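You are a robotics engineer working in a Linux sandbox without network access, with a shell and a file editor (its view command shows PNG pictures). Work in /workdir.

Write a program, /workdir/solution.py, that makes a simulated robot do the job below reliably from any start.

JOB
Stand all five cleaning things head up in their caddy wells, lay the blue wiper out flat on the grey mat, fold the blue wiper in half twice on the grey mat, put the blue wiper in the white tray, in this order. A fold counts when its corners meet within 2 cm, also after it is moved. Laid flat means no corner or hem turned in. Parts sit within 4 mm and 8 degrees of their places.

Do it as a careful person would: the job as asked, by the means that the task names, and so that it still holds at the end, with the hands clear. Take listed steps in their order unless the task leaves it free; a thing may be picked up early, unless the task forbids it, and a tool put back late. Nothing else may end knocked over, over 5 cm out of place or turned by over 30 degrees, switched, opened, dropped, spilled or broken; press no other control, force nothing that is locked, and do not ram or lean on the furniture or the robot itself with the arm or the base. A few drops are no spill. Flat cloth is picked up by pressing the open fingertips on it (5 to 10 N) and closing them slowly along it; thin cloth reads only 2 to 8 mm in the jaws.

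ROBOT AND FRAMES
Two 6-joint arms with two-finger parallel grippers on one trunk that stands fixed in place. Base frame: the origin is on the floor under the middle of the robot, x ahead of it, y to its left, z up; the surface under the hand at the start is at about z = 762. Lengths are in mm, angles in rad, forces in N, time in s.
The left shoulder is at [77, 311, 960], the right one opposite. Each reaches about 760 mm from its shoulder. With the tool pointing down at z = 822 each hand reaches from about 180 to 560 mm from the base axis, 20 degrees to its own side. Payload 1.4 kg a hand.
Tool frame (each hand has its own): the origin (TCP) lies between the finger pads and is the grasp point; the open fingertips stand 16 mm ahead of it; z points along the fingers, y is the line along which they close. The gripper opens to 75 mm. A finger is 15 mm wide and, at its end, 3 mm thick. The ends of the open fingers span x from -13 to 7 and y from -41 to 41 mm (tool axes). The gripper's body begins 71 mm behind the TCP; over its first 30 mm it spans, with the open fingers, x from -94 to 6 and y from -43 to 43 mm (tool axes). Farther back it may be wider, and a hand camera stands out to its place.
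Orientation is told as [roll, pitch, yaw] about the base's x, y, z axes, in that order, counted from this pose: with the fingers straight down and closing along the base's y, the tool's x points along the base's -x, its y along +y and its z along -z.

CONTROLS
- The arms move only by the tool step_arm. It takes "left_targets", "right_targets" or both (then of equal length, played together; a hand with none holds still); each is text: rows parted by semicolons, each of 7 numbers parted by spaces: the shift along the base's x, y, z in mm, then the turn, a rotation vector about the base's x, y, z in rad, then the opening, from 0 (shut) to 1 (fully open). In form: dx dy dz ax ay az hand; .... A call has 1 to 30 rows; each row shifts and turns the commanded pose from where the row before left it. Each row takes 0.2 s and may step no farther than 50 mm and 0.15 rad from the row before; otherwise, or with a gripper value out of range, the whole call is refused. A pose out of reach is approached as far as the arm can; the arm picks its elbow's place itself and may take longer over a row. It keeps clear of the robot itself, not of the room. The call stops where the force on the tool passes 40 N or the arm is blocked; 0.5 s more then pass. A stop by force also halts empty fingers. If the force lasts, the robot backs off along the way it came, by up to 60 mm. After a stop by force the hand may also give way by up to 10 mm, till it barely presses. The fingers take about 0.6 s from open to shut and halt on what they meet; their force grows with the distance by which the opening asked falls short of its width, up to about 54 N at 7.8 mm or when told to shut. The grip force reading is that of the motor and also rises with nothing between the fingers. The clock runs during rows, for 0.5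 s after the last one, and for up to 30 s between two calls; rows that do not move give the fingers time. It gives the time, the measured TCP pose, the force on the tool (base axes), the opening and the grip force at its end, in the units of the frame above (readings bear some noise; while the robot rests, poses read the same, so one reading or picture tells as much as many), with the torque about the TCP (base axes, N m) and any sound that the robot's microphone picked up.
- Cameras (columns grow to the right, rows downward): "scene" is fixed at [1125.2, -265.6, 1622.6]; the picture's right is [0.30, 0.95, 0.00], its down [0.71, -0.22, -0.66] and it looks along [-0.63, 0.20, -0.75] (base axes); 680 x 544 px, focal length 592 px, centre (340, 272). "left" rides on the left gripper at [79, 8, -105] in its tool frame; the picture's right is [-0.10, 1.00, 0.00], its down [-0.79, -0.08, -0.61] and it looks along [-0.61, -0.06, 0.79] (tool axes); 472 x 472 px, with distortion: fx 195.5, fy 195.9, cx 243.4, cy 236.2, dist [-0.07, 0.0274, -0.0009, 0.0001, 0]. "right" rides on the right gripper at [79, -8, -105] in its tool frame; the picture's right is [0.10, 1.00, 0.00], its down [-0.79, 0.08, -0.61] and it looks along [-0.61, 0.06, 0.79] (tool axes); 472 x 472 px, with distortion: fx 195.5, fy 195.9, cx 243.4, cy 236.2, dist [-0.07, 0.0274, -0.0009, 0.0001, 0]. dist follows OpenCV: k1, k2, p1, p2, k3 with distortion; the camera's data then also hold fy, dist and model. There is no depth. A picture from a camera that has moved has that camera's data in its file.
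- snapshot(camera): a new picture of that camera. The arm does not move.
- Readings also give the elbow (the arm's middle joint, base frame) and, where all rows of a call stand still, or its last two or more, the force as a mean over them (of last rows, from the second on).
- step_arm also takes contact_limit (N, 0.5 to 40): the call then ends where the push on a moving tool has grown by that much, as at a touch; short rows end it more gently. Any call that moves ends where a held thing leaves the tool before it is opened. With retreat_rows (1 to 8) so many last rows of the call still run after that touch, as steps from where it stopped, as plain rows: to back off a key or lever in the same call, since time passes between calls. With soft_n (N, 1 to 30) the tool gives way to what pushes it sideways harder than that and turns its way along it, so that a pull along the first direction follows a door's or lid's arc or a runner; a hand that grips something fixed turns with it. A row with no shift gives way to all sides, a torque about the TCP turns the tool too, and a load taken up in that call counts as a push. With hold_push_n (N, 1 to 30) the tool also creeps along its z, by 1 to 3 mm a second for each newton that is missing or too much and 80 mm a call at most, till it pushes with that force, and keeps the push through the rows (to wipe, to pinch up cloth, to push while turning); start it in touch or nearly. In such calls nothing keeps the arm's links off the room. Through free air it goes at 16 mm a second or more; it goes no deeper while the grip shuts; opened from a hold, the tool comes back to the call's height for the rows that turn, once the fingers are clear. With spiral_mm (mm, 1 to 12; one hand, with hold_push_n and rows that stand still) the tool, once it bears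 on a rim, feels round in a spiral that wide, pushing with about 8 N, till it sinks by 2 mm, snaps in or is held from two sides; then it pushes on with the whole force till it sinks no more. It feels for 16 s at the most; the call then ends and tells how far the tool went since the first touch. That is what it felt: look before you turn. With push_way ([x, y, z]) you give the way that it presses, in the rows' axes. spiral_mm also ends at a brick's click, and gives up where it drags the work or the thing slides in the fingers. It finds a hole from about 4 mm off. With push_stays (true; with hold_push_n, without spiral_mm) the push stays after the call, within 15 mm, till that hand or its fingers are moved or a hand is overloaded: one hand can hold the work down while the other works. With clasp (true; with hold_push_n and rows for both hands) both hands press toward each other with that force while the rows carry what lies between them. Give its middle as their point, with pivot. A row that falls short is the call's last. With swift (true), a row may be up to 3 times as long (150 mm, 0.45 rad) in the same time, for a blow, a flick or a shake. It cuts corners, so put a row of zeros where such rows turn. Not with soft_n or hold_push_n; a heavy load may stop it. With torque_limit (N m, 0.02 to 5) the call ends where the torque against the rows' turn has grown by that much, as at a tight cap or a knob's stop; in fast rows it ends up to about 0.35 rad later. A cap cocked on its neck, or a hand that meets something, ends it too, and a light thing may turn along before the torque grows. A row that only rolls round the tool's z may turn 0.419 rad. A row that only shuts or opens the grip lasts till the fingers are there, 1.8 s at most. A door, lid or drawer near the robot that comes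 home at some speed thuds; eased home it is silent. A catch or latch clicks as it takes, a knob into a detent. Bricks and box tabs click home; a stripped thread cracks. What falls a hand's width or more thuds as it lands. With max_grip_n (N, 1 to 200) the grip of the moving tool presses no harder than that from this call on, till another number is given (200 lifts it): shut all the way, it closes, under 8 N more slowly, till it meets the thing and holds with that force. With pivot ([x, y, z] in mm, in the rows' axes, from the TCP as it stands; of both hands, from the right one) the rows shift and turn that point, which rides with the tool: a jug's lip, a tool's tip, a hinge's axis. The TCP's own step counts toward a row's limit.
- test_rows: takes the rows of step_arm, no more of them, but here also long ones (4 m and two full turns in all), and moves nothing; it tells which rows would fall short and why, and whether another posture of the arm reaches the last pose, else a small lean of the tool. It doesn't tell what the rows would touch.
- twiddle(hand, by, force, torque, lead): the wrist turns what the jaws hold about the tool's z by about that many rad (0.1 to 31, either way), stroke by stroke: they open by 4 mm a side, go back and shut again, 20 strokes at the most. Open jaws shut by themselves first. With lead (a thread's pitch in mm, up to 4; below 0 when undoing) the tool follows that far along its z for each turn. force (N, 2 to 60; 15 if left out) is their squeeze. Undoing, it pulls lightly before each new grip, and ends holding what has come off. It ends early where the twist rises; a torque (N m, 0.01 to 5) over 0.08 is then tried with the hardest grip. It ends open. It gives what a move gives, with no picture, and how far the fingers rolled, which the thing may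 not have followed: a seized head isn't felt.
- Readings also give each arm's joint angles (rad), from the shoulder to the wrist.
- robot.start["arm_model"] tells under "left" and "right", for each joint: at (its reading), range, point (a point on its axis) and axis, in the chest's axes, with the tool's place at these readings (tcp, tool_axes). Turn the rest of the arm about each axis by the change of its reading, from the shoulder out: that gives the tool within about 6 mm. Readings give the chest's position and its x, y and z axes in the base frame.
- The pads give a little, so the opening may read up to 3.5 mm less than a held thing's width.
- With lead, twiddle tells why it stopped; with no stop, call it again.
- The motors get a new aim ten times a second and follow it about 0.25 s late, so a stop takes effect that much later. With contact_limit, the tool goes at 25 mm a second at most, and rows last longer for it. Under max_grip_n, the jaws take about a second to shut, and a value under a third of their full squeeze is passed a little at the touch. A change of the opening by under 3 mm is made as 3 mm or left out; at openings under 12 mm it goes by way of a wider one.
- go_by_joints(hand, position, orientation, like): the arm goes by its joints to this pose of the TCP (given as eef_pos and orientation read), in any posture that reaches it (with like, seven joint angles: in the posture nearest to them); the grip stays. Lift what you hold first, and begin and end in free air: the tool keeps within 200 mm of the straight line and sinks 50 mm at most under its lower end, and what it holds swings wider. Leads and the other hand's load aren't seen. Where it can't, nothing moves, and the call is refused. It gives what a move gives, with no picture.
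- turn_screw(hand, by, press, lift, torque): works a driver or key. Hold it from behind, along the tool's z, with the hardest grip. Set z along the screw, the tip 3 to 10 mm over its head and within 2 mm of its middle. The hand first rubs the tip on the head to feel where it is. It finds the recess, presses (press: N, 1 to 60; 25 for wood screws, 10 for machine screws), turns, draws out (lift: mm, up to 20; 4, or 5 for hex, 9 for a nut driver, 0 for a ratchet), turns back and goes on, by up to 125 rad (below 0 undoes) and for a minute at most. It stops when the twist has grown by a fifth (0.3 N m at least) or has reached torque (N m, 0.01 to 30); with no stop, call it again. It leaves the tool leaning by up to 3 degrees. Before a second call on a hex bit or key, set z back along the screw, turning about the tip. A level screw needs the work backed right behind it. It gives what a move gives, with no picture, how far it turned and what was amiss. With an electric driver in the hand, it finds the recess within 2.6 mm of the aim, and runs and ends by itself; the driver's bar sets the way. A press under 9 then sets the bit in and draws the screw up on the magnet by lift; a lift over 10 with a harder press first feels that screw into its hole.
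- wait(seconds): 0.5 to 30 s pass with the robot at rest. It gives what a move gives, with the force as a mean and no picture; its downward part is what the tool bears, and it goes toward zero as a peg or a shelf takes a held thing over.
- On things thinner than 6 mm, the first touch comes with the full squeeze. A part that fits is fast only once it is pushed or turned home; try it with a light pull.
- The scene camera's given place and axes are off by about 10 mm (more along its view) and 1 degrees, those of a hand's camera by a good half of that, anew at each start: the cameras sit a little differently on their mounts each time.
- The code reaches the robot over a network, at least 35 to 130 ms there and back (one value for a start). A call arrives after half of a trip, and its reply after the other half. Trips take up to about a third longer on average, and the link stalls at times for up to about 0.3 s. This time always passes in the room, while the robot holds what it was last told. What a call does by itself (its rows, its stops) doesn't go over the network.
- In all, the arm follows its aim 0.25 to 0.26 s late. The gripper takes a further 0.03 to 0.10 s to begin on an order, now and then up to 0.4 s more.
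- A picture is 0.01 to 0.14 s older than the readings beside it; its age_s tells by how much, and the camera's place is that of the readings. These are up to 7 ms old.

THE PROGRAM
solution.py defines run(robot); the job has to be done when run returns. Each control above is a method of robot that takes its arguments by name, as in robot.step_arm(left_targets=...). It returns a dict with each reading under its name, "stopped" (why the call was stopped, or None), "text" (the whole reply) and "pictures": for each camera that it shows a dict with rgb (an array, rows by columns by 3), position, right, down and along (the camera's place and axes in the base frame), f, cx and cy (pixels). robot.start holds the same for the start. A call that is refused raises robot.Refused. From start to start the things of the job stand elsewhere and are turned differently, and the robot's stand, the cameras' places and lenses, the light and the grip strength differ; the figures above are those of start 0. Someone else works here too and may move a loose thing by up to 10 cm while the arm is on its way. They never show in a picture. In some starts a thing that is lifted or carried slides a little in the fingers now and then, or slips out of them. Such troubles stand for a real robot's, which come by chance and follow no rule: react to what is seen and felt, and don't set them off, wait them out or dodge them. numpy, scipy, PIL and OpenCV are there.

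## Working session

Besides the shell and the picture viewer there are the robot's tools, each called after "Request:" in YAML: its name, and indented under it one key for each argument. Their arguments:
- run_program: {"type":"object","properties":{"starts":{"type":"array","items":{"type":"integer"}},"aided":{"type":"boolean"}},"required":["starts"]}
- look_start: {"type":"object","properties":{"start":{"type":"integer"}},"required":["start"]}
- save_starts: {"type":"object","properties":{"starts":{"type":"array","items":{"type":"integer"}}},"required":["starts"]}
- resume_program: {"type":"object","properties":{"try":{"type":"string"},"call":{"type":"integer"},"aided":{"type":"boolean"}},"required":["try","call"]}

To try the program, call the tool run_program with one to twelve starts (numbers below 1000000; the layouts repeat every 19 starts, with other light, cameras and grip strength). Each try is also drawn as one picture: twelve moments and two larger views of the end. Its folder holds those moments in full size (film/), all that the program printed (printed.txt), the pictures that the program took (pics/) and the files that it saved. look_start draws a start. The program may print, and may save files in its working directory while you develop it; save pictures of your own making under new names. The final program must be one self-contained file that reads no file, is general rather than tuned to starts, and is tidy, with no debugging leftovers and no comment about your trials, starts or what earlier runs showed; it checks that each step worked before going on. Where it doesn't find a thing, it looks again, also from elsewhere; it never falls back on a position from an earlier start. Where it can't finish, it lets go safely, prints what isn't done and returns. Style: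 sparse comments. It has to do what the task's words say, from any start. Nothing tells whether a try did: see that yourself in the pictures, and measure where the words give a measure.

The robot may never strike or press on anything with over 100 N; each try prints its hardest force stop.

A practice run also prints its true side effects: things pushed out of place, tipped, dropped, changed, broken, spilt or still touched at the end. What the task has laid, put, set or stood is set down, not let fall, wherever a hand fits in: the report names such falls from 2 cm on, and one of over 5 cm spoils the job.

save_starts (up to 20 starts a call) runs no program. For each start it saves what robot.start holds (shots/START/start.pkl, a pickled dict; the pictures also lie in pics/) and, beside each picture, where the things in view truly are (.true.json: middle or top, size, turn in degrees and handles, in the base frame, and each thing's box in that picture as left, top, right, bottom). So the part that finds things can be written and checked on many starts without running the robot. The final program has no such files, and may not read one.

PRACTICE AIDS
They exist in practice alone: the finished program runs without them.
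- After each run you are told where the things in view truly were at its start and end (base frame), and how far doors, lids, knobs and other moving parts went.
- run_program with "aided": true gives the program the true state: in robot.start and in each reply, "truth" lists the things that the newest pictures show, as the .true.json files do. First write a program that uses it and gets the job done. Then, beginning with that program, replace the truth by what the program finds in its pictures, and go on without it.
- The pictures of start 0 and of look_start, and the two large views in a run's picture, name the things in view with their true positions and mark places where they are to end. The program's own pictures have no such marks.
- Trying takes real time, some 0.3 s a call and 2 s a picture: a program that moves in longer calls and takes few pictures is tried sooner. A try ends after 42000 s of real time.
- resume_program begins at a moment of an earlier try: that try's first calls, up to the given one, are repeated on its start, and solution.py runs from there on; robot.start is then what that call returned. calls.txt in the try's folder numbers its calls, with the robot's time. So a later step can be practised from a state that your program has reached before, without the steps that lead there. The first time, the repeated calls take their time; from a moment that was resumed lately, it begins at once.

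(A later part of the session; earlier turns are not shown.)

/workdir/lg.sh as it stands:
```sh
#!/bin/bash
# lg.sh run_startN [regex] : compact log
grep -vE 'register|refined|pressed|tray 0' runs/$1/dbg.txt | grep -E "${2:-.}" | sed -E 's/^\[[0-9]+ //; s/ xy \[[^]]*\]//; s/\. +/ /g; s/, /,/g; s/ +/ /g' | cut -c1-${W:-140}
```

```bash
cd /workdir && sed -n 1,330p src/cloth.py
```

```text
SIDE = 294.0
# The fingertips close along `out`; with a share of 1 only the finger on that side travels.
Pinch = namedtuple("Pinch", "point out width share force tilt", defaults=(0.0, 8.5, 0.0))


def upright(yaw):
    return tool_pose((0, 0, 0), yaw)


def yaw_of(T):
    return bearing(level(T[:3, 1])) - np.pi / 2


class Wiper:
    """Handles the blue wiper and lays it out flat."""

    def __init__(self, rig):
        self.rig, self.left, self.right = rig, rig.left, rig.right
        self.mat = rig.mat.pose[:3, 3]
        self.sideways = dict.fromkeys((self.right, self.left), -np.pi / 2)
        self.sheet, self.holds, self.doubled, self.layered, self.way = None, {}, False, False, 0
        self.random, self.doubt = np.random.default_rng(0), 0

    def survey(self, z=MAT_TOP):
        self.rig.park()
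        STATE["tag"] = "survey"  #DBG
        return self.glance(z)

    def glance(self, z):
        self.sheet = Sheet(self.rig.look("scene"), [body for name, body in self.rig.solids.items() if name != "tray"], z)
        report(self)  #DBG
        return self.sheet

    def stances(self, arm, pinch, facing, spare=8):
        """Ways for this hand to make the pinch, best first: cost and the poses above, at and after it."""
        found = []
        yaws = bearing(pinch.out) + vec(-1, 1) * np.pi / 2
        for yaw in yaws if facing is None else yaws[np.cos(yaws - facing) > 0]:
            for lean in (0, 0.1, -0.1, 0.2, -0.2, 0.3, -0.3, 0.4, -0.4, 0.5, 0.6, 0.7):
                T = at_tip(pinch.point, rot(pinch.tilt * np.cross(Z, pinch.out)) @ tool_pose((0, 0, 0), yaw, lean, yaw)[:3, :3])
                poses = np.array([shifted(T, 65 * Z), T, shifted(T, -pinch.out * pinch.share * pinch.width / 2)])
                if (arm.reaches(poses, spare / 100).all() and arm.reaches(arm.pushing(T, -pinch.force * Z), (spare - 8) / 300)
                        and room(arm.balls(poses, pinch.width), self.rig.solids.values()).min() > spare):
                    found.append((abs(lean) + 0.1 * abs(arm.joints_for(T)[5]), poses))
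        return sorted(found, key=lambda stance: stance[0])

    def choose(self, pinches, yaws=None, spare=8):
        options = [[(cost, arm, poses) for cost, poses in self.stances(arm, pinch, (yaws or {}).get(arm), spare)] for arm, pinch in pinches.items()]
        holding = [arm.balls([arm.aim]) for arm in self.holds if arm not in pinches]
        for choice in sorted(itertools.product(*options), key=lambda choice: sum(option[0] for option in choice)):
            balls = [arm.balls(poses, 45) for _, arm, poses in choice] + holding
            if len(balls) == 1 or apart(*balls).min() > 2 * spare:
                return {arm: poses for _, arm, poses in choice}
        return None

    def approach(self, aim, arms, yaws):
        """Brings the hands over the places that aim(sheet) names, and corrects these by a look from there."""
        rig, wanted = self.rig, lambda: {arm: pinch for arm, pinch in aim(self.sheet).items() if arm in arms}
        for arm in rig.arms.values():
            if arm not in arms and arm not in self.holds:
                rig.park(arm)
        pinches = wanted()
        poses = self.choose(pinches, yaws) or self.choose(pinches, yaws, 3)
        for _ in range(3):
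            if not poses:
                raise Trouble("the hands can't get at the blue wiper")
            for arm, pinch in pinches.items():
                rig.travel(arm, poses[arm][0], pinch.width / 75)
            STATE["tag"] = "hover"  #DBG
            for arm, pinch in pinches.items():
                self.sheet.refine(rig.learn(arm), pinch.point)
            planned, pinches = pinches, wanted()
            log("refined", [pinches[arm].point - planned[arm].point for arm in pinches])  #DBG
            yaws = {arm: yaw_of(poses[arm][1]) for arm in poses}
            poses = self.choose(pinches, yaws) or self.choose(pinches, yaws, 3)
            if poses and all(norm(pinches[arm].point - planned[arm].point) < 25 for arm in pinches):
                return pinches, poses
        raise Trouble("the blue wiper isn't where it was seen")

    def bedded(self, pinch, attempt):
        """The pinch, tilted so that both fingers bear where the mat's edge runs between them, and varied with each attempt."""
        inner, outer = (int(self.on_mat([pinch.point + way * pinch.width / 2 * pinch.out])) for way in (-1, 1))
        tilt = (inner - outer) * (0.035 + 0.03 * attempt) or (0, 0.04, -0.04)[attempt]
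        return pinch._replace(width=max(pinch.width, 34 + 8 * attempt), force=pinch.force + attempt, tilt=tilt)

    def take(self, aim, yaws=None):
        arms = list(aim(self.sheet))
        for attempt in range(3):
            self.pinch(*self.approach(lambda sheet: {arm: self.bedded(pinch, attempt) for arm, pinch in aim(sheet).items()}, arms, yaws))
            arms = [arm for arm in arms if arm.gap < 0.5]
            if not arms:
                return
            for arm in arms:
                log("NOTE MISSED", arm.side, attempt, self.holds[arm][0].tilt)  #DBG
                del self.holds[arm]
        raise Trouble("the fingers don't get hold of the blue wiper")

    def lower(self, goals, height=12):
        """Comes down to just over the poses; gives how far each hand has to aim aside to get there."""
        above = {arm: shifted(goal, height * Z) for arm, goal in goals.items()}
        self.rig.move(above, 20)
        self.rig.settle(above, 2.0, 2)
        return {arm: level(tip_of(arm.aim) - tip_of(above[arm])) for arm in goals}

    def pinch(self, pinches, poses):
        """Presses the fingertips on the cloth and closes them along it, so that it rises between them."""
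        rig, lags = self.rig, self.lower({arm: poses[arm][1] for arm in poses})
        # Rows without any shift would wait for the fingers.
        pushes = {arm: [shifted(arm.pushing(T, -pinch.force * Z), lags[arm] - k % 2 * 0.2 * Z)
                        for k, T in enumerate([poses[arm][1], *between(*poses[arm][1:], 7)])] for arm, pinch in pinches.items()}
        rig.move({arm: [shifted(poses[arm][1], lags[arm]), pushes[arm][0]] for arm in poses}, 8)
        STATE["tag"] = "pressed"; [log("pressed", arm.side, arm.tip - pinches[arm].point, arm.force) for arm in poses]  #DBG
        for rows in (7, 4, 2):
            closing = {arm: np.linspace(arm.opening, 0, rows + 1)[1:] for arm in poses}
            if rig.play({arm: path[-rows:] for arm, path in pushes.items()}, closing):
                break
        self.holds.update({arm: (pinches[arm], poses[arm][2]) for arm in poses})
        rig.grip({arm: 0.0 for arm in poses}, 3 if any(arm.opening for arm in poses) else 1)
        rig.move({arm: shifted(poses[arm][2], 25 * Z) for arm in poses}, 12)
        STATE["tag"] = "lifted"; [(self.rig.look(arm.side), log("lifted", arm.side, "GAP", arm.gap)) for arm in poses]  #DBG

    def check_holds(self):
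        if any(arm.gap < 0.5 for arm in self.holds):
            raise Trouble("the fingers don't hold the blue wiper")

    def route(self, goals, speed=20, square=False, starts=None):
        return {arm: leaned(arm, path, square) for arm, path in self.rig.plan(goals, speed, starts).items()}

    def carry(self, goals, speed=20, square=False):
        paths = self.route(goals, speed, square)
        if not self.rig.allows(paths, -4):
            raise Trouble("there is no room to carry the blue wiper")
        for _ in range(3):
            finished = self.rig.play(paths)
            self.check_holds()
            if finished:
                return
            if max(norm(arm.force) for arm in paths) > 25:
                break
            done = sum(np.linalg.norm(tip_of(path) - arm.tip, axis=1) for arm, path in paths.items()).argmin()
            paths = {arm: path[done:] for arm, path in paths.items()}
        raise Trouble("the arms were stopped with the blue wiper")

    def first_allowed(self, options, square=False, margin=10):
        """The first of these lists of poses that the arms can follow."""
        for goals in options:
            if self.rig.allows(self.route(goals, 45, square, {arm: poses[0] for arm, poses in goals.items()}), margin):
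                return goals
        raise Trouble("there is no room to lay the blue wiper down")

    def unpinch(self):
        """Opens the fingers along the surface, which draws the pleat between them flat again."""
        rig, paths, openings = self.rig, {}, {}
        for arm in self.holds:
            pinch, taken = self.holds[arm]
            out = unit(level(arm.aim[:3, :3] @ taken[:3, :3].T @ pinch.out))
            down = shifted(arm.aim, (pinch.point[2] - tip_of(arm.aim)[2]) * Z)
            paths[arm] = [down] + [arm.pushing(shifted(down, out * pinch.share * pinch.width * k / 16), -4 * Z) for k in (0, 0, *range(9))]
            openings[arm] = np.r_[0, 0, 0, np.linspace(0, pinch.width / 75, 9)]
        if not rig.play(paths, openings) and max(arm.gap for arm in paths) < 15:
            rig.play(paths, openings)
        STATE["tag"] = "opened"; [rig.look(arm.side) for arm in paths]  #DBG
        self.withdraw(*paths)

    def withdraw(self, *arms):
        openings = {arm: np.maximum(arm.opening, (0, 0, 0.3, 0.6)) for arm in arms}
        self.rig.play({arm: leaned(arm, between(arm.aim, shifted(arm.aim, 60 * Z), 4)) for arm in arms}, openings)
        for arm in arms:
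            del self.holds[arm]

    def let_go(self):
        """Leaves the wiper to one hand, which lays it down over the mat."""
        rig, arms = self.rig, sorted(self.holds, key=lambda arm: (arm.gap > 0.5, -arm.sign))
        for arm in arms:
            if arm is arms[-1] and arm.gap > 0.5 and arm.tip[2] > MAT_TOP + 40:
                spots = (vec(0, -30, max(arm.tip[2] - MAT_TOP, 200)), vec(-20, 60, 60), vec(-30, 130, 12))
                with suppress(Trouble):
                    rig.play(self.route({arm: [at_tip(self.place() + spot * vec(1, arm.sign, 1), upright(0)) for spot in spots]}, 25))
            rig.grip({arm: 0.5}, 3)
            del self.holds[arm]
            with suppress(Trouble):
                rig.play(self.route({arm: shifted(arm.aim, vec(0, 30 * arm.sign, 50))}, 15))
            with suppress(Trouble):
                rig.park(arm)

    def tighten(self, expected, square=False):
        """Moves the hands apart until the cloth between them is taut; gives their distance."""
        for _ in range(14):
            way = unit(level(self.left.tip - self.right.tip))
            self.carry({arm: shifted(arm.aim, way * arm.sign * 8) for arm in self.holds}, square=square)
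            span = norm(self.left.tip - self.right.tip)
            if norm(tip_of(self.left.aim) - tip_of(self.right.aim)) - span > (14 if span > expected else 26):
                break
        log("span %.0f" % span, self.left.force, self.right.force)  #DBG
        return span

    def along_edge(self, sheet, corner, turn):
        """A pinch on the edge, a little way counter-clockwise from a corner; a narrow, light one takes the top layer alone."""
        along = unit(sheet.ring[(corner.index + 45) % len(sheet.ring)] - corner.point)
        inward = np.cross(Z, along)
        point = sheet.edge_point(corner.point + 75 * along, -inward) + (16 + 18 * abs(turn)) * inward
        return Pinch(point, rot(turn * Z) @ -along, *((34, 0.0, 6.5) if self.layered else (54,)))

    def hang_up(self, top):
        """Lifts the wiper high with the right hand, by its edge, so that no corner is crushed."""
        arm, side = self.right, Y + self.layered * X
        tips = sorted(self.sheet.corners, key=lambda corner: 25 * corner.angle - corner.point @ side + self.random.normal(0, self.doubt))
        # The broad sides of the fingers face away from the heap, or they would clamp its folds.
        facing = lambda pinch: {arm: bearing(np.cross(Z, pinch.out))}

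        def handy(sheet, point, leeway):
            pinch = lambda turn: self.along_edge(sheet, sheet.corner_near(point), turn)
            able = lambda turn: all(self.choose({arm: pinch(turn + more)}, facing(pinch(turn))) for more in {-leeway, leeway})
            return next(map(pinch, filter(able, (0, -0.2, 0.2, -0.4, 0.4, -0.6, -0.8))), None)

        tip, first = next(((tip, pinch) for tip in tips if (pinch := handy(self.sheet, tip.point, 0.12))), (None, None))
        if not tip:
            raise Trouble("the right hand can't get at the blue wiper's edge")
        judge(self, "drag", tip.point)  #DBG
        self.take(lambda sheet: {arm: handy(sheet, tip.point, 0) or first}, facing(first))
        halfway = at_tip((arm.tip + top) / 2 + 80 * Z, upright(wrap(yaw_of(arm.aim)) / 2))
        self.carry({arm: [shifted(arm.aim, 100 * Z), halfway, at_tip(top, upright(-0.5))]}, 30)

    def hanging(self, view, centre):
        """The hanging wiper's picture, cast on an upright plane through this point; and that plane's level axis."""
        across = unit(np.cross(centre - view.eye, Z))
        heights, runs = np.arange(MAT_TOP + 40, self.right.tip[2] - 40, 2.0), np.arange(-130, 131, 2.0)
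        grid = level(centre) + heights[:, None, None] * Z + runs[:, None] * across
        labels, count = ndimage.label(view.evidence(grid, "wiper")[0] > 0.5)
        if not count:
            raise Trouble("the hanging wiper isn't in sight")
        return grid[labels == 1 + np.bincount(labels.ravel())[1:].argmax()], across

    def lowest(self, views, guess):
        """Where the views' rays through the wiper's lowest point meet, and by how much they miss."""
        rays = []
        for view in views:
            points = self.hanging(view, guess)[0]
            rays.append(unit(points[points[:, 2] < points[:, 2].min() + 5].mean(0) - view.eye))
        asides = [np.eye(3) - np.outer(ray, ray) for ray in rays]
        tip = np.linalg.solve(sum(asides) + 0.003 * np.eye(3), sum(aside @ view.eye for aside, view in zip(asides, views)) + 0.003 * guess)
        return tip, max(norm(aside @ (tip - view.eye)) for aside, view in zip(asides, views))

    def section(self, views, point):
        """The middle, the length and the heading of the wiper's level section near this point."""
        axes, ends = [], []
        for view in views:
            points, across = self.hanging(view, point)
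            runs = (points[np.abs(points[:, 2] - point[2]) < 4] - point) @ across
            if not len(runs):
                raise Trouble("the hanging wiper isn't in sight")
            axes.append(across[:2])
            ends.append((runs.min(), runs.max()))
        middle = np.linalg.lstsq(np.r_[axes, 0.2 * np.eye(2)], np.r_[np.mean(ends, 1), 0, 0], rcond=None)[0]
        widths = np.ptp(ends, axis=1)
        chords = [(length, way) for length in range(50, 101, 10) for way in np.arange(-2.7, 0.4, 0.1)]
        length, way = min(chords, key=lambda chord: norm(np.hypot(chord[0] * (axes @ heading(chord[1])[:2]), 22) - widths) + abs(chord[0] - 75) / 5)
        log("NOTE section", widths.round(), middle.round(), length, round(way, 1))  #DBG
        return point + vec(*middle, 0), length, way

    def catch(self):
        """Takes the hanging wiper in the left hand, by its edge just above the lowest corner."""
        rig, arm, views, tip = self.rig, self.left, [], self.right.tip - 300 * Z
        facing = lambda point, way, back: at_tip(point - back * heading(way), tool_pose((0, 0, 0), way, 1.4, way)[:3, :3])
        STATE["tag"] = "air"  #DBG
        for way in (-1.7, -0.5, -1.1):
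            rig.travel(arm, facing(tip + 60 * Z, way, 125), 1.0)
            rig.wait(0.5)
            views.append(rig.look(arm.side))
            tip, miss = self.lowest(views, tip)
        rig.look("scene"); log("NOTE tip", (tip - self.right.tip).round(), "miss %.0f" % miss, (own_corners(rig) - tip).round().astype(int).tolist())  #DBG
        self.layered = self.right.tip[2] - tip[2] < 190
        if self.layered:
            raise Trouble("the blue wiper hangs folded")
        middle, length, way = self.section(views, tip + 48 * Z)
        edge = middle - (length / 2 - 20) * heading(way)
        way = np.clip(way, -1.7, -0.6)
        rig.travel(arm, facing(edge, way, 70))
        rig.settle({arm: facing(edge, way, 70)}, 3, 1)
        rig.move({arm: shifted(arm.aim, 70 * heading(way))}, 14)
        rig.look(arm.side)  #DBG
        rig.grip({arm: 0.0}, 6)
        rig.look(arm.side); log("NOTE caught", arm.gap, (own_corners(rig) - arm.tip).round().astype(int).tolist() if rig.look("scene") else "")  #DBG
        if arm.gap > 0.5:
            self.holds[arm] = None
        return arm in self.holds

    def lay(self, way, yaws, square, aside=(0, 0)):
        """Hangs the wiper taut between the hands and draws it down on the mat, going ahead (1) or back (-1)."""
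        def poses(spots, span):
            splays = [np.interp(spot[2] - MAT_TOP, (40, 250), (0, 0.25)) for spot in spots]
            return {arm: [at_tip(spot + arm.sign * span / 2 * Y, rot(-arm.sign * splay * X) @ upright(yaws[arm])[:3, :3])
                          for spot, splay in zip(spots, splays)] for arm in yaws}

        span, middle = norm(self.left.tip - self.right.tip), vec(400, self.mat[1] - 15, MAT_TOP)
        rises = (poses([middle + vec(dx, 0, z), middle + 320 * Z], span) for z in (200, 120) for dx in (0, 50, -50))
        rise = self.first_allowed(({arm: [arm.aim, shifted(arm.aim, 50 * Z), *path] for arm, path in rise.items()} for rise in rises), square, 0)
        self.carry(rise, 25, square)
        span = self.tighten(SIDE - 82, square)
        STATE["tag"] = "hang"; self.rig.look("scene")  #DBG
        shifts = ((0, 0), (15, 0), (-15, 0), (0, -15), (30, 0), (-30, 0), (-15, -25), (15, -25), (0, -50))
        steps = lambda drag: ((SIDE + drag, SIDE + 2), (SIDE + drag - 70, SIDE - 26), (drag - 10, 45), (drag - 45, 20), (0, 6))
        lays = self.first_allowed((poses([self.place(dx, dy) + vec(*aside, 0) + vec(way * (SIDE / 2 - 10 - back), 0, z) for back, z in steps(drag)], span)
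                                   for drag in (100, 80, 60) for dx, dy in shifts), square, 5)
        self.carry(lays, 20, square)
        STATE["tag"] = "down"; self.rig.look("scene")  #DBG

    def place(self, dx=0, dy=0):
        """Where on the mat the wiper is to lie: within easy reach, and away from the caddy."""
        caddy = self.rig.solids["caddy"]
        crowded = caddy.gap(self.mat + np.outer(np.linspace(-150, 150, 7), X) + vec(0, SIDE / 2, 10)).min() < 110
        return self.mat + vec(np.clip(430 - self.mat[0], -15, 15) + dx, (-28 if crowded else np.clip(-self.mat[1], -12, 12)) + dy, 0)

    def pair(self, first, second):
        """Pinches at two points that close along the line between them."""
        right, left = sorted((first, second), key=lambda point: point[1])
        share = np.clip((norm(left - right) - 165) / 45, 0, 1)
        return {self.right: Pinch(right, unit(right - left), 45, share), self.left: Pinch(left, unit(left - right), 45, share)}

    def at_hem(self, sheet, first, second):
        """Pinches on the edge between two corners, which follow each other counter-clockwise."""
        first, second = (sheet.corner_near(point).point for point in (first, second))
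        along = unit(second - first)
        edges = [sheet.edge_point(point, np.cross(along, Z)) for point in (first + 31 * along, second - 31 * along)]
        return self.pair(*(edge + 11 * np.cross(Z, along) for edge in edges))

    def hems(self):
        """Pairs of corners that may be the ends of a clean hem, the likeliest first."""
        sheet, found = self.sheet, []
        for a, b in itertools.permutations(sheet.corners, 2):
```

```bash
cd /workdir && sed -n 331,800p src/cloth.py
```

```text
            along, edge = b.point - a.point, sheet.stretch(a.index, b.index)
            bulge = np.cross(edge - a.point, unit(along))[:, 2]
            if 230 < norm(along) < SIDE + 30 and len(edge) * sheet.CELL < 1.5 * norm(along) and abs(unit(along)[1]) > 0.4:
                cost = (abs(norm(along) - SIDE) / 40 + np.abs(np.r_[bulge[:30], bulge[-30:]]).max() / 15 + np.ptp(bulge) / 70
                        + sum(max(0, abs(corner.angle - 1.55) - 0.15) for corner in (a, b)) * 2 + 0.1 * (along[1] < 0) + 0.7 * (along[1] * self.way > 0))
                if self.doubled:
                    # The crease lies nearest, and a true corner has trailed farthest.
                    cost += (sheet.ring[:, 0].max() - max(a.point[0], b.point[0])) / 40 + 0.8 * (along[0] > 30) + 3 * (along[1] < 0)
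                found.append((cost, a.point, b.point))
        return sorted(found, key=lambda hem: hem[0])

    def on_mat(self, points=None, margin=0):
        return (np.abs(apply(inv(self.rig.mat.pose), self.sheet.ring if points is None else points)[:, :2]) < MAT_HALF - margin).all()

    def nearer_first(self, point):
        return sorted(self.rig.arms.values(), key=lambda arm: -arm.sign * point[1])

    def examine(self, corners):
        """Improves the outline round these corners by a close look at each."""
        rig = self.rig
        for corner in sorted(corners, key=lambda corner: -corner[0]):
            arm = self.nearer_first(corner)[0]
            far = corner[0] > self.sheet.middle[0]
            goals = (leaned(arm, at_tip(corner + vec(-20 if far else 75, 0, z), upright(0)))[0] for z in (60, 100, 140))
            goal = next((goal for goal in goals if room(arm.balls([goal], 75), rig.solids.values()).min() > 12), None)
            if goal is not None:
                if apart(arm.balls([goal], 75), rig.other(arm).balls([rig.other(arm).aim])).min() < 60:
                    rig.park(rig.other(arm))
                rig.travel(arm, goal, 1.0)
                STATE["tag"] = "examine"  #DBG
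                self.sheet.refine(rig.learn(arm), corner, 130)

    def stance(self, pinch, arms):
        return next(((arm, stances[0][1]) for arm in arms if (stances := self.stances(arm, pinch, None))), (None, None))

    def iron(self, corner, out, reach):
        """Pins the cloth with one finger, sweeps a turned-up corner outward with the other and presses it down."""
        rig, width, tilt = self.rig, min(75, reach - 6), 0.15
        pinch = Pinch(corner - (reach - width / 2 - 9) * out, out, width, 1 + 18 / width, 4, -tilt)
        arm, poses = self.stance(pinch, self.nearer_first(corner))
        if not arm:
            return
        _, end, begin = poses
        rig.park(rig.other(arm))
        rig.travel(arm, leaned(arm, shifted(begin, 65 * Z))[0], 0.0)
        STATE["tag"] = "hover"; rig.look(arm.side)  #DBG
        lag = self.lower({arm: begin}, 25)[arm]
        swept = shifted(end, width / 2 * tilt * Z)
        flat = at_tip(tip_of(end), rot((tilt + 0.03) * np.cross(Z, out)) @ end[:3, :3])
        pushes = [arm.pushing(T, -pinch.force * Z) for T in [begin, begin, *between(begin, swept, 8), *between(swept, flat, 3), flat, flat]]
        path = np.array([shifted(T, lag) for T in [*between(shifted(begin, 25 * Z), begin, 3), *pushes]])
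        rig.play({arm: leaned(arm, path, True, 0.02)}, {arm: np.r_[[0] * 4, np.linspace(0, 1, 9), [1] * 5] * width / 75})
        STATE["tag"] = "opened"; rig.look(arm.side); log("ironed", arm.tip - tip_of(flat), arm.force)  #DBG
        rig.play(self.route({arm: shifted(arm.aim, 65 * Z)}, 15))

    def flaws(self):
        """How far the spread wiper is from flat in size and along its hems; how blunt each corner is, and which are turned in."""
        sheet = self.sheet
        corners = lambda: (sheet.misfit(SIDE, SIDE)[2], [sheet.corner_near(corner).angle for corner in sheet.quad()])
        from_afar = corners()
        self.examine(sheet.quad())
        blunt, angles = np.stack([from_afar, corners()], 1)
        size, stray, _ = sheet.misfit(SIDE, SIDE)
        log("NOTE flaws", round(size), round(stray), *blunt.round(), angles.sum(0), "true", miss_of(self))  #DBG
        return size, stray, blunt, (angles.sum(0) > 4.1) & (blunt.min(0) > 7) | (blunt.min(0) > 13)

    def across(self, sheet, share):
        """Pinches on the left and right hems, this share of the way from the near corners to the far ones."""
        corners, pinches = sheet.quad(), {}
        for arm, near, far in ((self.right, *corners[:2]), (self.left, *corners[:1:-1])):
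            along = unit(far - near)
            out = arm.sign * np.cross(Z, along)
            point = sheet.edge_point(near + share * (far - near), out) - (16 - 4 * arm.sign) * out
            pinches[arm] = Pinch(point, heading(max(bearing(along), bearing(point - arm.chain.base) - 0.45)), 42)
        return pinches

    def abreast(self, yaws, spots, span, lean=0.3):
        """Poses with the hands to the left and right of these spots, tilted ahead as they near the level z = 0."""
        tilts = [np.interp(spot[2], (30, 120), (0.7, 0)) for spot in spots]
        leans = {self.right: 0.3, self.left: lean} if yaws is self.sideways else dict.fromkeys(yaws, 0)
        return {arm: [at_tip(spot + arm.sign * span / 2 * Y, rot(-tilt * Y) @ tool_pose((0, 0, 0), yaw, leans[arm], -arm.sign * np.pi / 2)[:3, :3])
                      for spot, tilt in zip(spots, tilts)] for arm, yaw in yaws.items()}

    def lay_doubled(self, yaws, drop, ends=None):
        """Draws the hanging wiper taut and lays it down toward the robot, doubled along the line between the hands."""
        def lay(lean, drag, end):
            steps = ((drop + drag, drop + 7), (drop + drag - 80, drop - 21), (drag - 35, 40), (drag - 70, 20), (0, 8))
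            spots = np.array([vec(back, 0, z) for back, z in steps])
            if slanting:
                # A corner hangs beyond each hand: the left one is trailed out sideways, the right one is kept off the mat.
                spots += [(0, 20, 0), (0, 20, 0), (0, 20, 25), (0, -5, 15), (0, -40, 3)]
            paths = self.abreast(yaws, spots, span, lean)
            paths[self.right] = [shifted(T, slanting * z * Z) for T, z in zip(paths[self.right], (0, 0, 25, 40, 52))]
            return {arm: end @ [*path, shifted(path[-1], vec(0, 45 * arm.sign, 7))] for arm, path in paths.items()}

        slanting, span = yaws is not self.sideways, self.tighten(SIDE - 34) + 5
        STATE["tag"] = "hang"; self.rig.look("scene")  #DBG
        if ends is None:
            x, y = max(self.mat[0] - 170, 315), min(self.place()[1], self.mat[1] - np.clip(self.mat[1] / 2, -12, 42))
            ends = [pose((x + dx, y + dy, MAT_TOP)) for dx in (0, 15, 30, 50) for dy in (0, 15, -10, 30, -30, 55, -55)]
        paths = self.first_allowed((lay(lean, drag, end) for drag in (110, 95, 80, 60) for end in ends for lean in (0.3, 0.05)), False, 4)
        self.carry({arm: path[:-1] for arm, path in paths.items()}, 18)
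        STATE["tag"] = "down"; self.rig.look("scene")  #DBG

    def slip_off(self, *arms):
        """Draws the fingers sideways off the crease."""
        left = unit(level(self.left.tip - self.right.tip))
        paths = self.route({arm: [arm.aim, shifted(arm.aim, 45 * arm.sign * left + 7 * Z)] for arm in arms}, 8)
        self.rig.play(paths, {arm: max(0.2, arm.opening) for arm in arms})
        self.withdraw(*arms)
        self.doubled, self.way = not self.holds, 0

    def lift_ridge(self, share):
        self.take(lambda sheet: self.across(sheet, share), self.sideways)
        x, y, _ = (self.left.tip + self.right.tip) / 2
        middle = vec(x, min(y, 45), MAT_TOP + share * SIDE + 10)
        self.carry(self.abreast(self.sideways, [middle], norm(self.left.tip - self.right.tip)))

    def lay_slanting(self):
        """Doubles the wiper along a line beside its diagonal, which leaves one whole hem bare."""
        rig, left, right = self.rig, self.left, self.right
        top, yaws = vec(440, -150, MAT_TOP + 480), {right: -1.2, left: -np.pi / 2}
        self.hang_up(top)
        for spin in (-0.5, 0.5, -1.3, 1.3):
            self.carry({right: at_tip(top, upright(spin))}, 30)
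            if self.catch():
                self.carry(self.abreast(yaws, [vec(440, self.mat[1] / 2 - 20, MAT_TOP + 290)], norm(left.tip - right.tip) - 20))
                self.lay_doubled(yaws, 243)
                rig.grip({right: 0.5}, 4)
                return self.slip_off(right, left)
            rig.play(self.route({left: shifted(left.aim, -110 * left.aim[:3, 2])}))
        raise Trouble("the left hand doesn't catch the blue wiper")

    def lay_square(self, limit):
        """Lays the wiper out by its best hem, if there is one that the hands can get at."""
        log("NOTE hems", [round(float(h[0]), 1) for h in self.hems()[:3]])  #DBG
        yaws = {self.right: 0.0, self.left: 0.0}
        for cost, first, second in self.hems():
            if cost < limit and self.choose(self.at_hem(self.sheet, first, second), yaws):
                judge(self, "hem", first, second)  #DBG
                self.take(lambda sheet: self.at_hem(sheet, first, second), yaws)
                self.doubled, self.way = False, np.sign(second[1] - first[1])
                self.lay(self.way, yaws, True)
                self.unpinch()
                return True
        return False

    def tidy(self):
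        """Irons curled corners; tells whether the wiper then lies flat, and whether a corner stays turned in."""
        for last in (False, True):
            size, stray, blunt, turned = self.flaws()
            curled = turned | (blunt.max(0) >= 10) & (blunt.min(0) >= 5)
            if last or not curled.any() or size > 24:
                break
            for corner, depth in zip(self.sheet.quad()[curled], blunt.max(0)[curled]):
                self.iron(corner, unit(corner - self.sheet.middle), np.clip(2 * depth + 15, 52, 81))
            self.survey()
        return size < 18 and stray < 9 and not turned.any() and self.on_mat(), turned.any()

    def turn_over(self):
        """Brings the underside up, so that what was tucked under can be ironed."""
        self.lift_ridge(0.69)
        self.lay_doubled(self.sideways, 0.69 * SIDE - 21)
        self.slip_off(self.right, self.left)
        self.survey()
        corners = self.sheet.quad()
        self.examine(corners[1:3])
        for k, blunt in zip((1, 2), self.sheet.misfit(SIDE, 0.69 * SIDE)[2][1:3]):
            log("NOTE turned", k, round(blunt))  #DBG
            if blunt > 9:
                out = unit(unit(corners[k] - corners[k - 1]) + unit(corners[k] - corners[k + 1]))
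                self.iron(corners[k], out, np.clip(2 * blunt + 15, 52, 81))
        self.survey()
        self.lay_square(6)

    def spread(self):
        lays = self.doubt = 0
        for left in range(40, -1, -1):
            late()  #DBG
            try:
                sheet = self.survey()
                checkpoint(self.rig, "spread", doubled=self.doubled, layered=self.layered, stage=0)  #DBG
                flat, turned = self.tidy() if max(sheet.misfit(SIDE, SIDE)[:2]) < 24 else (False, False)
                if flat:
                    return
                if not left:
                    break
                lays += 1
                if lays < 6 and turned and self.choose(self.across(self.sheet, 0.69), self.sideways):
                    self.turn_over()
                elif lays > 4 or sheet.area < (0.4 if self.doubled else 0.75) * SIDE ** 2 or not self.lay_square(2.6):
                    lays = 0
                    self.lay_slanting()
            except Trouble as trouble:  #DBG
                log("TROUBLE", trouble, why())  #DBG
                """  #DBG
            except Trouble:
                """  #DBG
                self.doubled &= not self.holds
                self.let_go()
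            self.doubt = 40
        raise Trouble("the blue wiper could not be laid flat")
```

```bash
cd /workdir && python3 t_2.py 117 2>&1 | cut -c1-200; for s in 84 78; do W=200 ./lg.sh 117_start$s 'PAIRS|NOTE (under|clamp|course|misfit|z axis)'; done
```

```text
Traceback (most recent call last):
  File "/workdir/t_2.py", line 5, in <module>
    D=load_run(d); L=D['log']; own=lambda e:(lambda t: t and fixed_of(D,np.array(t['own_corners'])))(tdict(e['truth'] or []).get('blue wiper'))
  File "<string>", line 42, in load_run
KeyError: 'scene'
#445] PAIRS 1 [2 2.] rel [[0,0,2],[-27,293,2],[-26,291,2],[1,2,3]]
#445] NOTE misfit 3 23 [16 2 3 2.] True [ 403 -106 794.] 0.06
#448] NOTE under [-8.3 -0.3 -0.2] [-2.2 0.1 0.6]
#451] NOTE clamp 2.1
#451] NOTE course 1.15 back 40 x -69 29
#453] PAIRS drawn [4 3.] rel [[0,0,2],[-73,289,2],[-71,287,2],[-3,2,3]]
#457] NOTE z axis [ 4 0.9 -9.1] [-58.8 -48.8 22.6]
#464] PAIRS 2 [42 42 81 1 60 60.] rel [[0,0,2],[-42,0,2],[-42,0,3],[-56,-58,3]]
#464] NOTE misfit 28 26 [ 2 2 16 32.] True
#572] PAIRS 1 [ 6 19.] rel [[0,0,2],[-45,290,16],[-28,296,22],[0,6,3]]
#572] NOTE misfit 3 24 [20 5 14 6.] True [ 405 -101 794.] 0.08
#575] NOTE under [-5.1 -1 -0.5] [-1.9 -2.4 4.6]
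#578] NOTE clamp 2.1
#578] NOTE course 1.15 back 40 x -68 29
#580] PAIRS drawn [ 7 19.] rel [[0,0,12],[-57,289,16],[-41,297,22],[-3,6,11]]
#583] NOTE z axis [ 4.3 0.8 -9 ] [-63.5 -40.5 20.5]
#590] PAIRS 2 [10 17 65 9 71 80.] rel [[0,0,4],[10,1,2],[14,9,3],[-29,-58,3]]
#590] NOTE misfit 9 4 [1 2 1 9.] True
#601] NOTE under [ 3.8 -6.1 0.5] [-2.4 -5.1 4 ]
#604] NOTE clamp 2.9
#618] PAIRS 2 [17 14 83 5 76 81.] rel [[0,0,4],[-15,7,4],[-11,9,5],[-66,-50,5]]
#618] NOTE misfit 6 3 [ 3 5 5 11.] False
#747] PAIRS 1 [7 7.] rel [[0,0,2],[-26,292,3],[-25,299,4],[1,7,3]]
#747] NOTE misfit 5 24 [19 5 3 3.] True [ 406 -101 793.] 0.07
#750] NOTE under [-6.5 1.3 -0.7] [-1.7 -3 2.4]
#753] NOTE clamp 2.3
#753] NOTE course 1.15 back 50 x -66 31
#755] PAIRS drawn [8 7.] rel [[0,0,11],[-40,294,3],[-40,301,5],[-1,8,10]]
#760] NOTE z axis [ 4.1 0.6 -9.1] [-57.5 -43.7 24 ]
#767] PAIRS 2 [19 14 2 8 17 12.] rel [[0,0,2],[-11,-15,2],[-12,-7,3],[-2,0,2]]
#767] NOTE misfit 8 7 [ 3 1 6 20.] True
#626] PAIRS 1 [11 7.] rel [[0,0,8],[34,-285,2],[38,-291,2],[6,-4,16]]
#626] NOTE misfit 8 18 [28 3 11 5.] True [383 -96 793.] 0.1
#629] NOTE under [-6.9 -5.4 -0 ] [-2.3 -2.1 3.2]
#632] NOTE clamp 2.0
#632] NOTE course 1.3 back 0 x -68 27
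#637] NOTE z axis [ 2.6 0.1 -9.7] [-64.7 -34.7 20.7]
#644] PAIRS 2 [37 12 8 30 33 7.] rel [[0,0,6],[-6,-27,31],[2,-1,18],[5,-3,12]]
#644] NOTE misfit 3 4 [2 1 2 2.] True
#653] NOTE under [ 4.4 -6.1 1.4] [-0.3 -3 3.2]
#656] NOTE clamp 2.9
#670] PAIRS 2 [40 16 9 25 35 11.] rel [[0,0,5],[-5,-36,23],[1,-14,12],[1,-3,13]]
#670] NOTE misfit 7 5 [3 1 3 2.] False
```

```bash
cd /workdir && cat t_2.py; cat src/sheet.py
```

```text
# fold-2 budget: clamp depth, release place, result (strip frame, truth)
exec(open('dev.py').read())
for d in sorted(sum([glob.glob('runs/%s_*'%r) for r in sys.argv[1:]],[])):
    if not os.path.exists(d+'/log.pkl'): continue
    D=load_run(d); L=D['log']; own=lambda e:(lambda t: t and fixed_of(D,np.array(t['own_corners'])))(tdict(e['truth'] or []).get('blue wiper'))
    for i,e in enumerate(L):
        if e['tag']=='arc' and e['cam']=='scene':
            try:
                h=next(x for x in L[i::-1] if x['tag']=='half' and x['cam']=='scene'); s=next(x for x in L[i::-1] if x['tag']=='shut'); c0,c1,c2,c3=own(h),own(s),own(e),own(L[i+1])
                o=np.argsort(c0[:,1]); T,B=o[:2],o[2:]; T=T[np.argsort(c0[T,2])]; B=B[np.argsort(c0[B,2])]; R=frame_at(Z,c0[B].mean(0)-c0[T].mean(0))[:3,:3]; f=lambda v:'(%3.0f,%3.0f)'%tuple((v@R)[:2])
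                print(d[14:],e['n'],'f1',f(c0[T[1]]-c0[T[0]]),f(c0[B[1]]-c0[B[0]]),'len %.0f'%norm(c0[B].mean(0)-c0[T].mean(0)),'moved',f((c1-c0)[T].mean(0)),'clamp',f(tip_of(s['tools']['right'])-c1[T].mean(0)),'tip',f(tip_of(e['tools']['right'])-c2[B].mean(0)),'z%.0f'%(tip_of(e['tools']['right'])[2]-MAT_TOP),
                  'held',f(c2[T].mean(0)-c2[B].mean(0)),'z%.0f'%(c2[T,2].mean()-MAT_TOP),'end',f(c3[T].mean(0)-c3[B].mean(0)),f(c3[T[1]]-c3[T[0]]),'max %.0f'%np.linalg.norm(c3[:,None]-c3,axis=2).max())
            except Exception as x: print(d,e['n'],'?')
def crossing(first, second):
    """Where two level lines, each a point and a direction, meet."""
    (p, u), (q, v) = first, second
    sine = np.cross(u, v)[2]
    return p + u * np.cross(q - p, v)[2] / (sine if abs(sine) > 1e-3 else 1e-3)


def line_through(points):
    ux, uy, x, y = cv2.fitLine(np.float32(points[:, :2]), cv2.DIST_HUBER, 2.0, 0.01, 0.01).ravel()
    return vec(x, y, MAT_TOP), vec(ux, uy, 0)


Corner = namedtuple("Corner", "index point inward angle")


class Sheet:
    """The wiper's outline as seen from above, pieced together from pictures."""

    CELL = 2.0
    GRID = np.stack(np.meshgrid(np.arange(140, 900, CELL), np.arange(-720, 520, CELL), [MAT_TOP], indexing="ij"), -1)[:, :, 0]

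    def __init__(self, view, solids=(), z=MAT_TOP):
        self.z = z
        self.blue = view.evidence(self.GRID + (z + 1.5 - MAT_TOP) * Z, "wiper")[0]
        for solid in solids:
            self.blue[solid.gap(self.GRID + 5 * Z) < 5] = 0
        self.trace()

    def refine(self, view, centre, radius=90):
        """Takes a part of the outline from a closer picture; what stands up is cut back by both pictures."""
        near = np.linalg.norm((self.GRID - centre)[..., :2], axis=-1) < radius
        blue, shown = view.evidence(self.GRID[near] + (self.z + 1.5 - MAT_TOP) * Z, "wiper")
        if shown[self.blue[near] > 0.5].any() and blue[shown & (self.blue[near] > 0.5)].mean() < 0.4:
            raise Trouble("the blue wiper isn't where it was seen")
        self.blue[near] = np.where(shown, np.minimum(blue, ndimage.maximum_filter(self.blue, 9)[near]), self.blue[near])
        self.trace()

    def trace(self):
        mask = cv2.morphologyEx(np.uint8(self.blue > 0.55), cv2.MORPH_OPEN, np.ones((2, 2), np.uint8), anchor=(0, 0))
        mask = np.roll(mask, (1, 1), (0, 1))
        contour = max(cv2.findContours(mask, cv2.RETR_EXTERNAL, cv2.CHAIN_APPROX_NONE)[0], key=cv2.contourArea, default=None)
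        if contour is None or cv2.contourArea(contour) * self.CELL ** 2 < 4000:
            raise Trouble("the blue wiper isn't in sight")
        ring = ndimage.gaussian_filter1d(self.GRID[contour[:, 0, 1], contour[:, 0, 0]], 1.0, axis=0, mode="wrap")
        twice = np.cross(ring, np.roll(ring, -1, 0))[:, 2].sum()
        ring = np.concatenate([ring, ring[:1]])[::1 if twice > 0 else -1]
        run = np.r_[0, np.cumsum(np.linalg.norm(np.diff(ring, axis=0), axis=1))]
        self.ring = np.stack([np.interp(np.arange(0, run[-1], self.CELL), run, ring[:, k]) for k in range(3)], 1)
        self.area = abs(twice) / 2 + run[-1] * self.CELL / 2
        self.box = np.c_[cv2.boxPoints(cv2.minAreaRect(np.float32(self.ring[:, :2]))), np.full(4, MAT_TOP)]
        self.middle = self.box.mean(0)
        self.corners = self.find_corners()

    def stretch(self, first, last):
        return self.ring[np.arange(first, first + (last - first) % len(self.ring) + 1) % len(self.ring)]

    def find_corners(self):
        before, after = (unit(np.roll(self.ring, k, 0) - self.ring) for k in (12, -12))
        angles = np.arctan2(np.cross(after, before)[:, 2], (after * before).sum(1)) % (2 * np.pi)
        corners = []
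        for k in np.flatnonzero((angles == ndimage.minimum_filter1d(angles, 21, mode="wrap")) & (angles < 2.5)):
            point = crossing(line_through(self.stretch(k - 14, k - 3)), line_through(self.stretch(k + 3, k + 14)))
            corners.append(Corner(k, point if norm(point - self.ring[k]) < 7 else self.ring[k], unit(before[k] + after[k]), angles[k]))
        return corners

    def corner_near(self, point):
        return min(self.corners, key=lambda corner: norm(corner.point - point) + 15 * corner.angle)

    def edge_point(self, point, out):
        """The outermost place of the outline on a line through the point."""
        aside = np.abs(np.cross(self.ring - point, out)[:, 2])
        reach = ((self.ring - point) @ out)[aside < max(6, aside.min() + 1)]
        return point + out * np.median(reach[reach > reach.max() - 8])

    def quad(self):
        """The corners at which the outline's sides would meet: near right, far right, far left, near left."""
        corners = self.box[np.argsort([bearing(corner - self.middle) for corner in self.box])]
        for reach in (40, 20):
            lines = []
            for a, b in zip(corners, np.roll(corners, -1, 0)):
                along, across = (self.ring - a) @ (b - a) / norm(b - a) ** 2, np.cross(self.ring - a, unit(b - a))[:, 2]
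                side = self.ring[(np.abs(along - 0.5) < 0.42) & (np.abs(across) < reach)]
                lines.append(line_through(side) if len(side) > 20 else (a, unit(b - a)))
            corners = np.array([crossing(lines[k - 1], lines[k]) for k in range(4)])
        return corners

    def misfit(self, length, width):
        """By how many mm the outline departs from a rectangle: in its sides' lengths, in their course, and at each corner."""
        corners = self.quad()
        ends = np.roll(corners, -1, 0)
        sides = np.linalg.norm(ends - corners, axis=1)
        size = min(np.abs(sides - np.tile(pair, 2)).max() for pair in ((length, width), (width, length)))
        gaps = np.linalg.norm(self.ring[:, None] - corners, axis=2)
        strays = np.abs([np.cross(self.ring - a, unit(b - a))[:, 2] for a, b in zip(corners, ends)]).min(0)
        return float(size), float(strays[gaps.min(1) > 30].max()), gaps.min(0)
```

```bash
cd /workdir && cat dev.py | cut -c1-260
```

```text
import pickle,sys,glob,os,json
for f in open('/workdir/parts.txt').read().split(): exec(open(f'/workdir/src/{f}.py').read())
np.set_printoptions(precision=2,suppress=True,linewidth=170)
def save(name,im): cv2.imwrite('/workdir/v/'+name+'.png',np.ascontiguousarray(im[...,::-1]) if im.ndim==3 else im)
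def grid(ims,nc):
    H=max(i.shape[0] for i in ims);W=max(i.shape[1] for i in ims); nr=(len(ims)+nc-1)//nc
    M=np.zeros((nr*H,nc*W,3),np.uint8)
    for k,im in enumerate(ims):
        if im.ndim==2: im=np.dstack([im]*3)
        M[k//nc*H:k//nc*H+im.shape[0],k%nc*W:k%nc*W+im.shape[1]]=im
    return M
def dots(im,px,col,s=1,r=1):
    for p in np.asarray(px).reshape(-1,2):
        if np.abs(p).max()<5000: cv2.circle(im,(int(round((p[0]+.5)*s-.5)),int(round((p[1]+.5)*s-.5))),r,col,-1)
def up(im,s): return cv2.resize(im,None,fx=s,fy=s,interpolation=cv2.INTER_CUBIC)
def truth_pose(t):
    n=t['name']; c=np.array(t['centre']); L=t['size'][2]; yaw=np.radians(t['yaw'])
    R=rot(yaw*Z)
    if t['tilt']>45: R=R@rot(np.pi/2*X)
    return pose(c-R[:,2]*L/2,R)
def tdict(tr): return {t['name'].replace('cleaning gel','gel'):t for t in tr}
def outline_im(v,bodies,s=3,reach=2,box=None,others=()):
    im=up(np.clip(v.image,0,255).astype(np.uint8),s); allp=[]
    for b in bodies:
        p=b.shape.outline(apply(inv(b.pose),v.eye))[0]; w=apply(b.pose,p); w=w[~hidden(w,v.eye,[x for x in (*bodies,*others) if x.shape.length>3])]
        px=v.project(w); px=px[v.shows(px)]; allp.append(px); dots(im,px,(255,0,0),s)
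        m=match_outline(v,b,reach,[x for x in (*bodies,*others) if x.shape.length>3])
        if m is not None: dots(im,m[1],(0,255,0),s)
    if box=='auto':
        a=np.concatenate(allp)
        if len(a): lo=np.maximum(a.min(0)-12,0).astype(int); hi=(a.max(0)+12).astype(int); im=im[lo[1]*s:hi[1]*s,lo[0]*s:hi[0]*s]
    return im
def load_run(d):
    D=pickle.load(open(d+'/log.pkl','rb'))
    files={}
    for f in sorted(glob.glob(d+'/pics/*.png'),key=lambda f:int(os.path.basename(f).split('_')[0])):
        b=os.path.basename(f)
        if not b.startswith('000'): files.setdefault(b.split('_')[1][:-4],[]).append(f)
    cnt={}
    for e in D['log']:
        cnt[e['cam']]=cnt.get(e['cam'],0)+1
    idx={c:len(files[c])-cnt[c] for c in cnt}
    for e in D['log']:
        e['file']=files[e['cam']][idx[e['cam']]]; idx[e['cam']]+=1
    return D
def view_of(e):
    v=View({**e['lens'],'rgb':cv2.imread(e['file'])[...,::-1]},e['gain']); v.pose=e['pose']; v.name=e['cam']; return v
def lines(im,px,col,s=1,closed=False,w=1):
    cv2.polylines(im,[np.round(((np.asarray(px)+.5)*s-.5)*16).astype(np.int32)],closed,col,w,cv2.LINE_AA,4)
def text(im,t,p=(3,14),col=(255,255,0),sc=0.45):
    cv2.putText(im,str(t),(int(p[0]),int(p[1])),cv2.FONT_HERSHEY_SIMPLEX,sc,col,1,cv2.LINE_AA)
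def fixed_of(D,p):
    c=np.array(next(t for t in D['start']['truth'] if t['name']=='grey mat')['top']); c[2]=MAT_TOP
    return apply(D['mat']@inv(pose(c)),p)
def top_view(v,centre,half=240,cell=1.0,z=763):
    a=np.arange(half,-half,-cell); P=np.zeros((len(a),len(a),3)); P[...,0]=centre[0]+a[:,None]; P[...,1]=centre[1]+a[None,:]; P[...,2]=z
    return np.clip(v.sample(v.project(P)),0,255).astype(np.uint8), (lambda p:(np.array(centre[:2])+half-np.asarray(p)[...,:2])[...,::-1]/cell)
def cloth_sheet(d,tags=None,top=True,cell=1.3,cams=('scene',)):
    D=load_run(d); ims=[]
    for e in D['log']:
        if e['cam'] not in cams or not e['tag'] or (tags and not any(e['tag'].startswith(t) for t in tags)): continue
        v=view_of(e); t=tdict(e['truth'] or []).get('blue wiper')
        if top: im,f=top_view(v,D['mat'][:3,3],cell=cell)
        else: im=np.clip(v.image,0,255).astype(np.uint8); f=v.project
        im=np.ascontiguousarray(im)
        if t:
            c=fixed_of(D,np.array(t['own_corners']))
            for k,p in enumerate(c):
                q=f(v.on_level(v.project(p),763)) if top else f(p); dots(im,q,(255,0,0),r=2); text(im,k,q+3,(255,60,60))
        text(im,f"{d[5:]} #{e['n']} {e['tag']} "+(str(t['lies_open']) if t else '')); ims.append(im)
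    return ims
def covered_view(D,e):
    v=view_of(e)
    if e['cam'] in SIDES:
        for c in (PALM,finger_corners(e['gaps'][e['cam']],-1),finger_corners(e['gaps'][e['cam']],1)): v.cover(apply(e['tools'][e['cam']],c))
    return v
def true_body(D,T,name):
    t=T[{'caddy':'cleaning caddy'}.get(name,name)]; P=truth_pose(t); P[:3,3]=fixed_of(D,P[:3,3]); P[:3,:3]=D['mat'][:3,:3]@P[:3,:3]; return P
```

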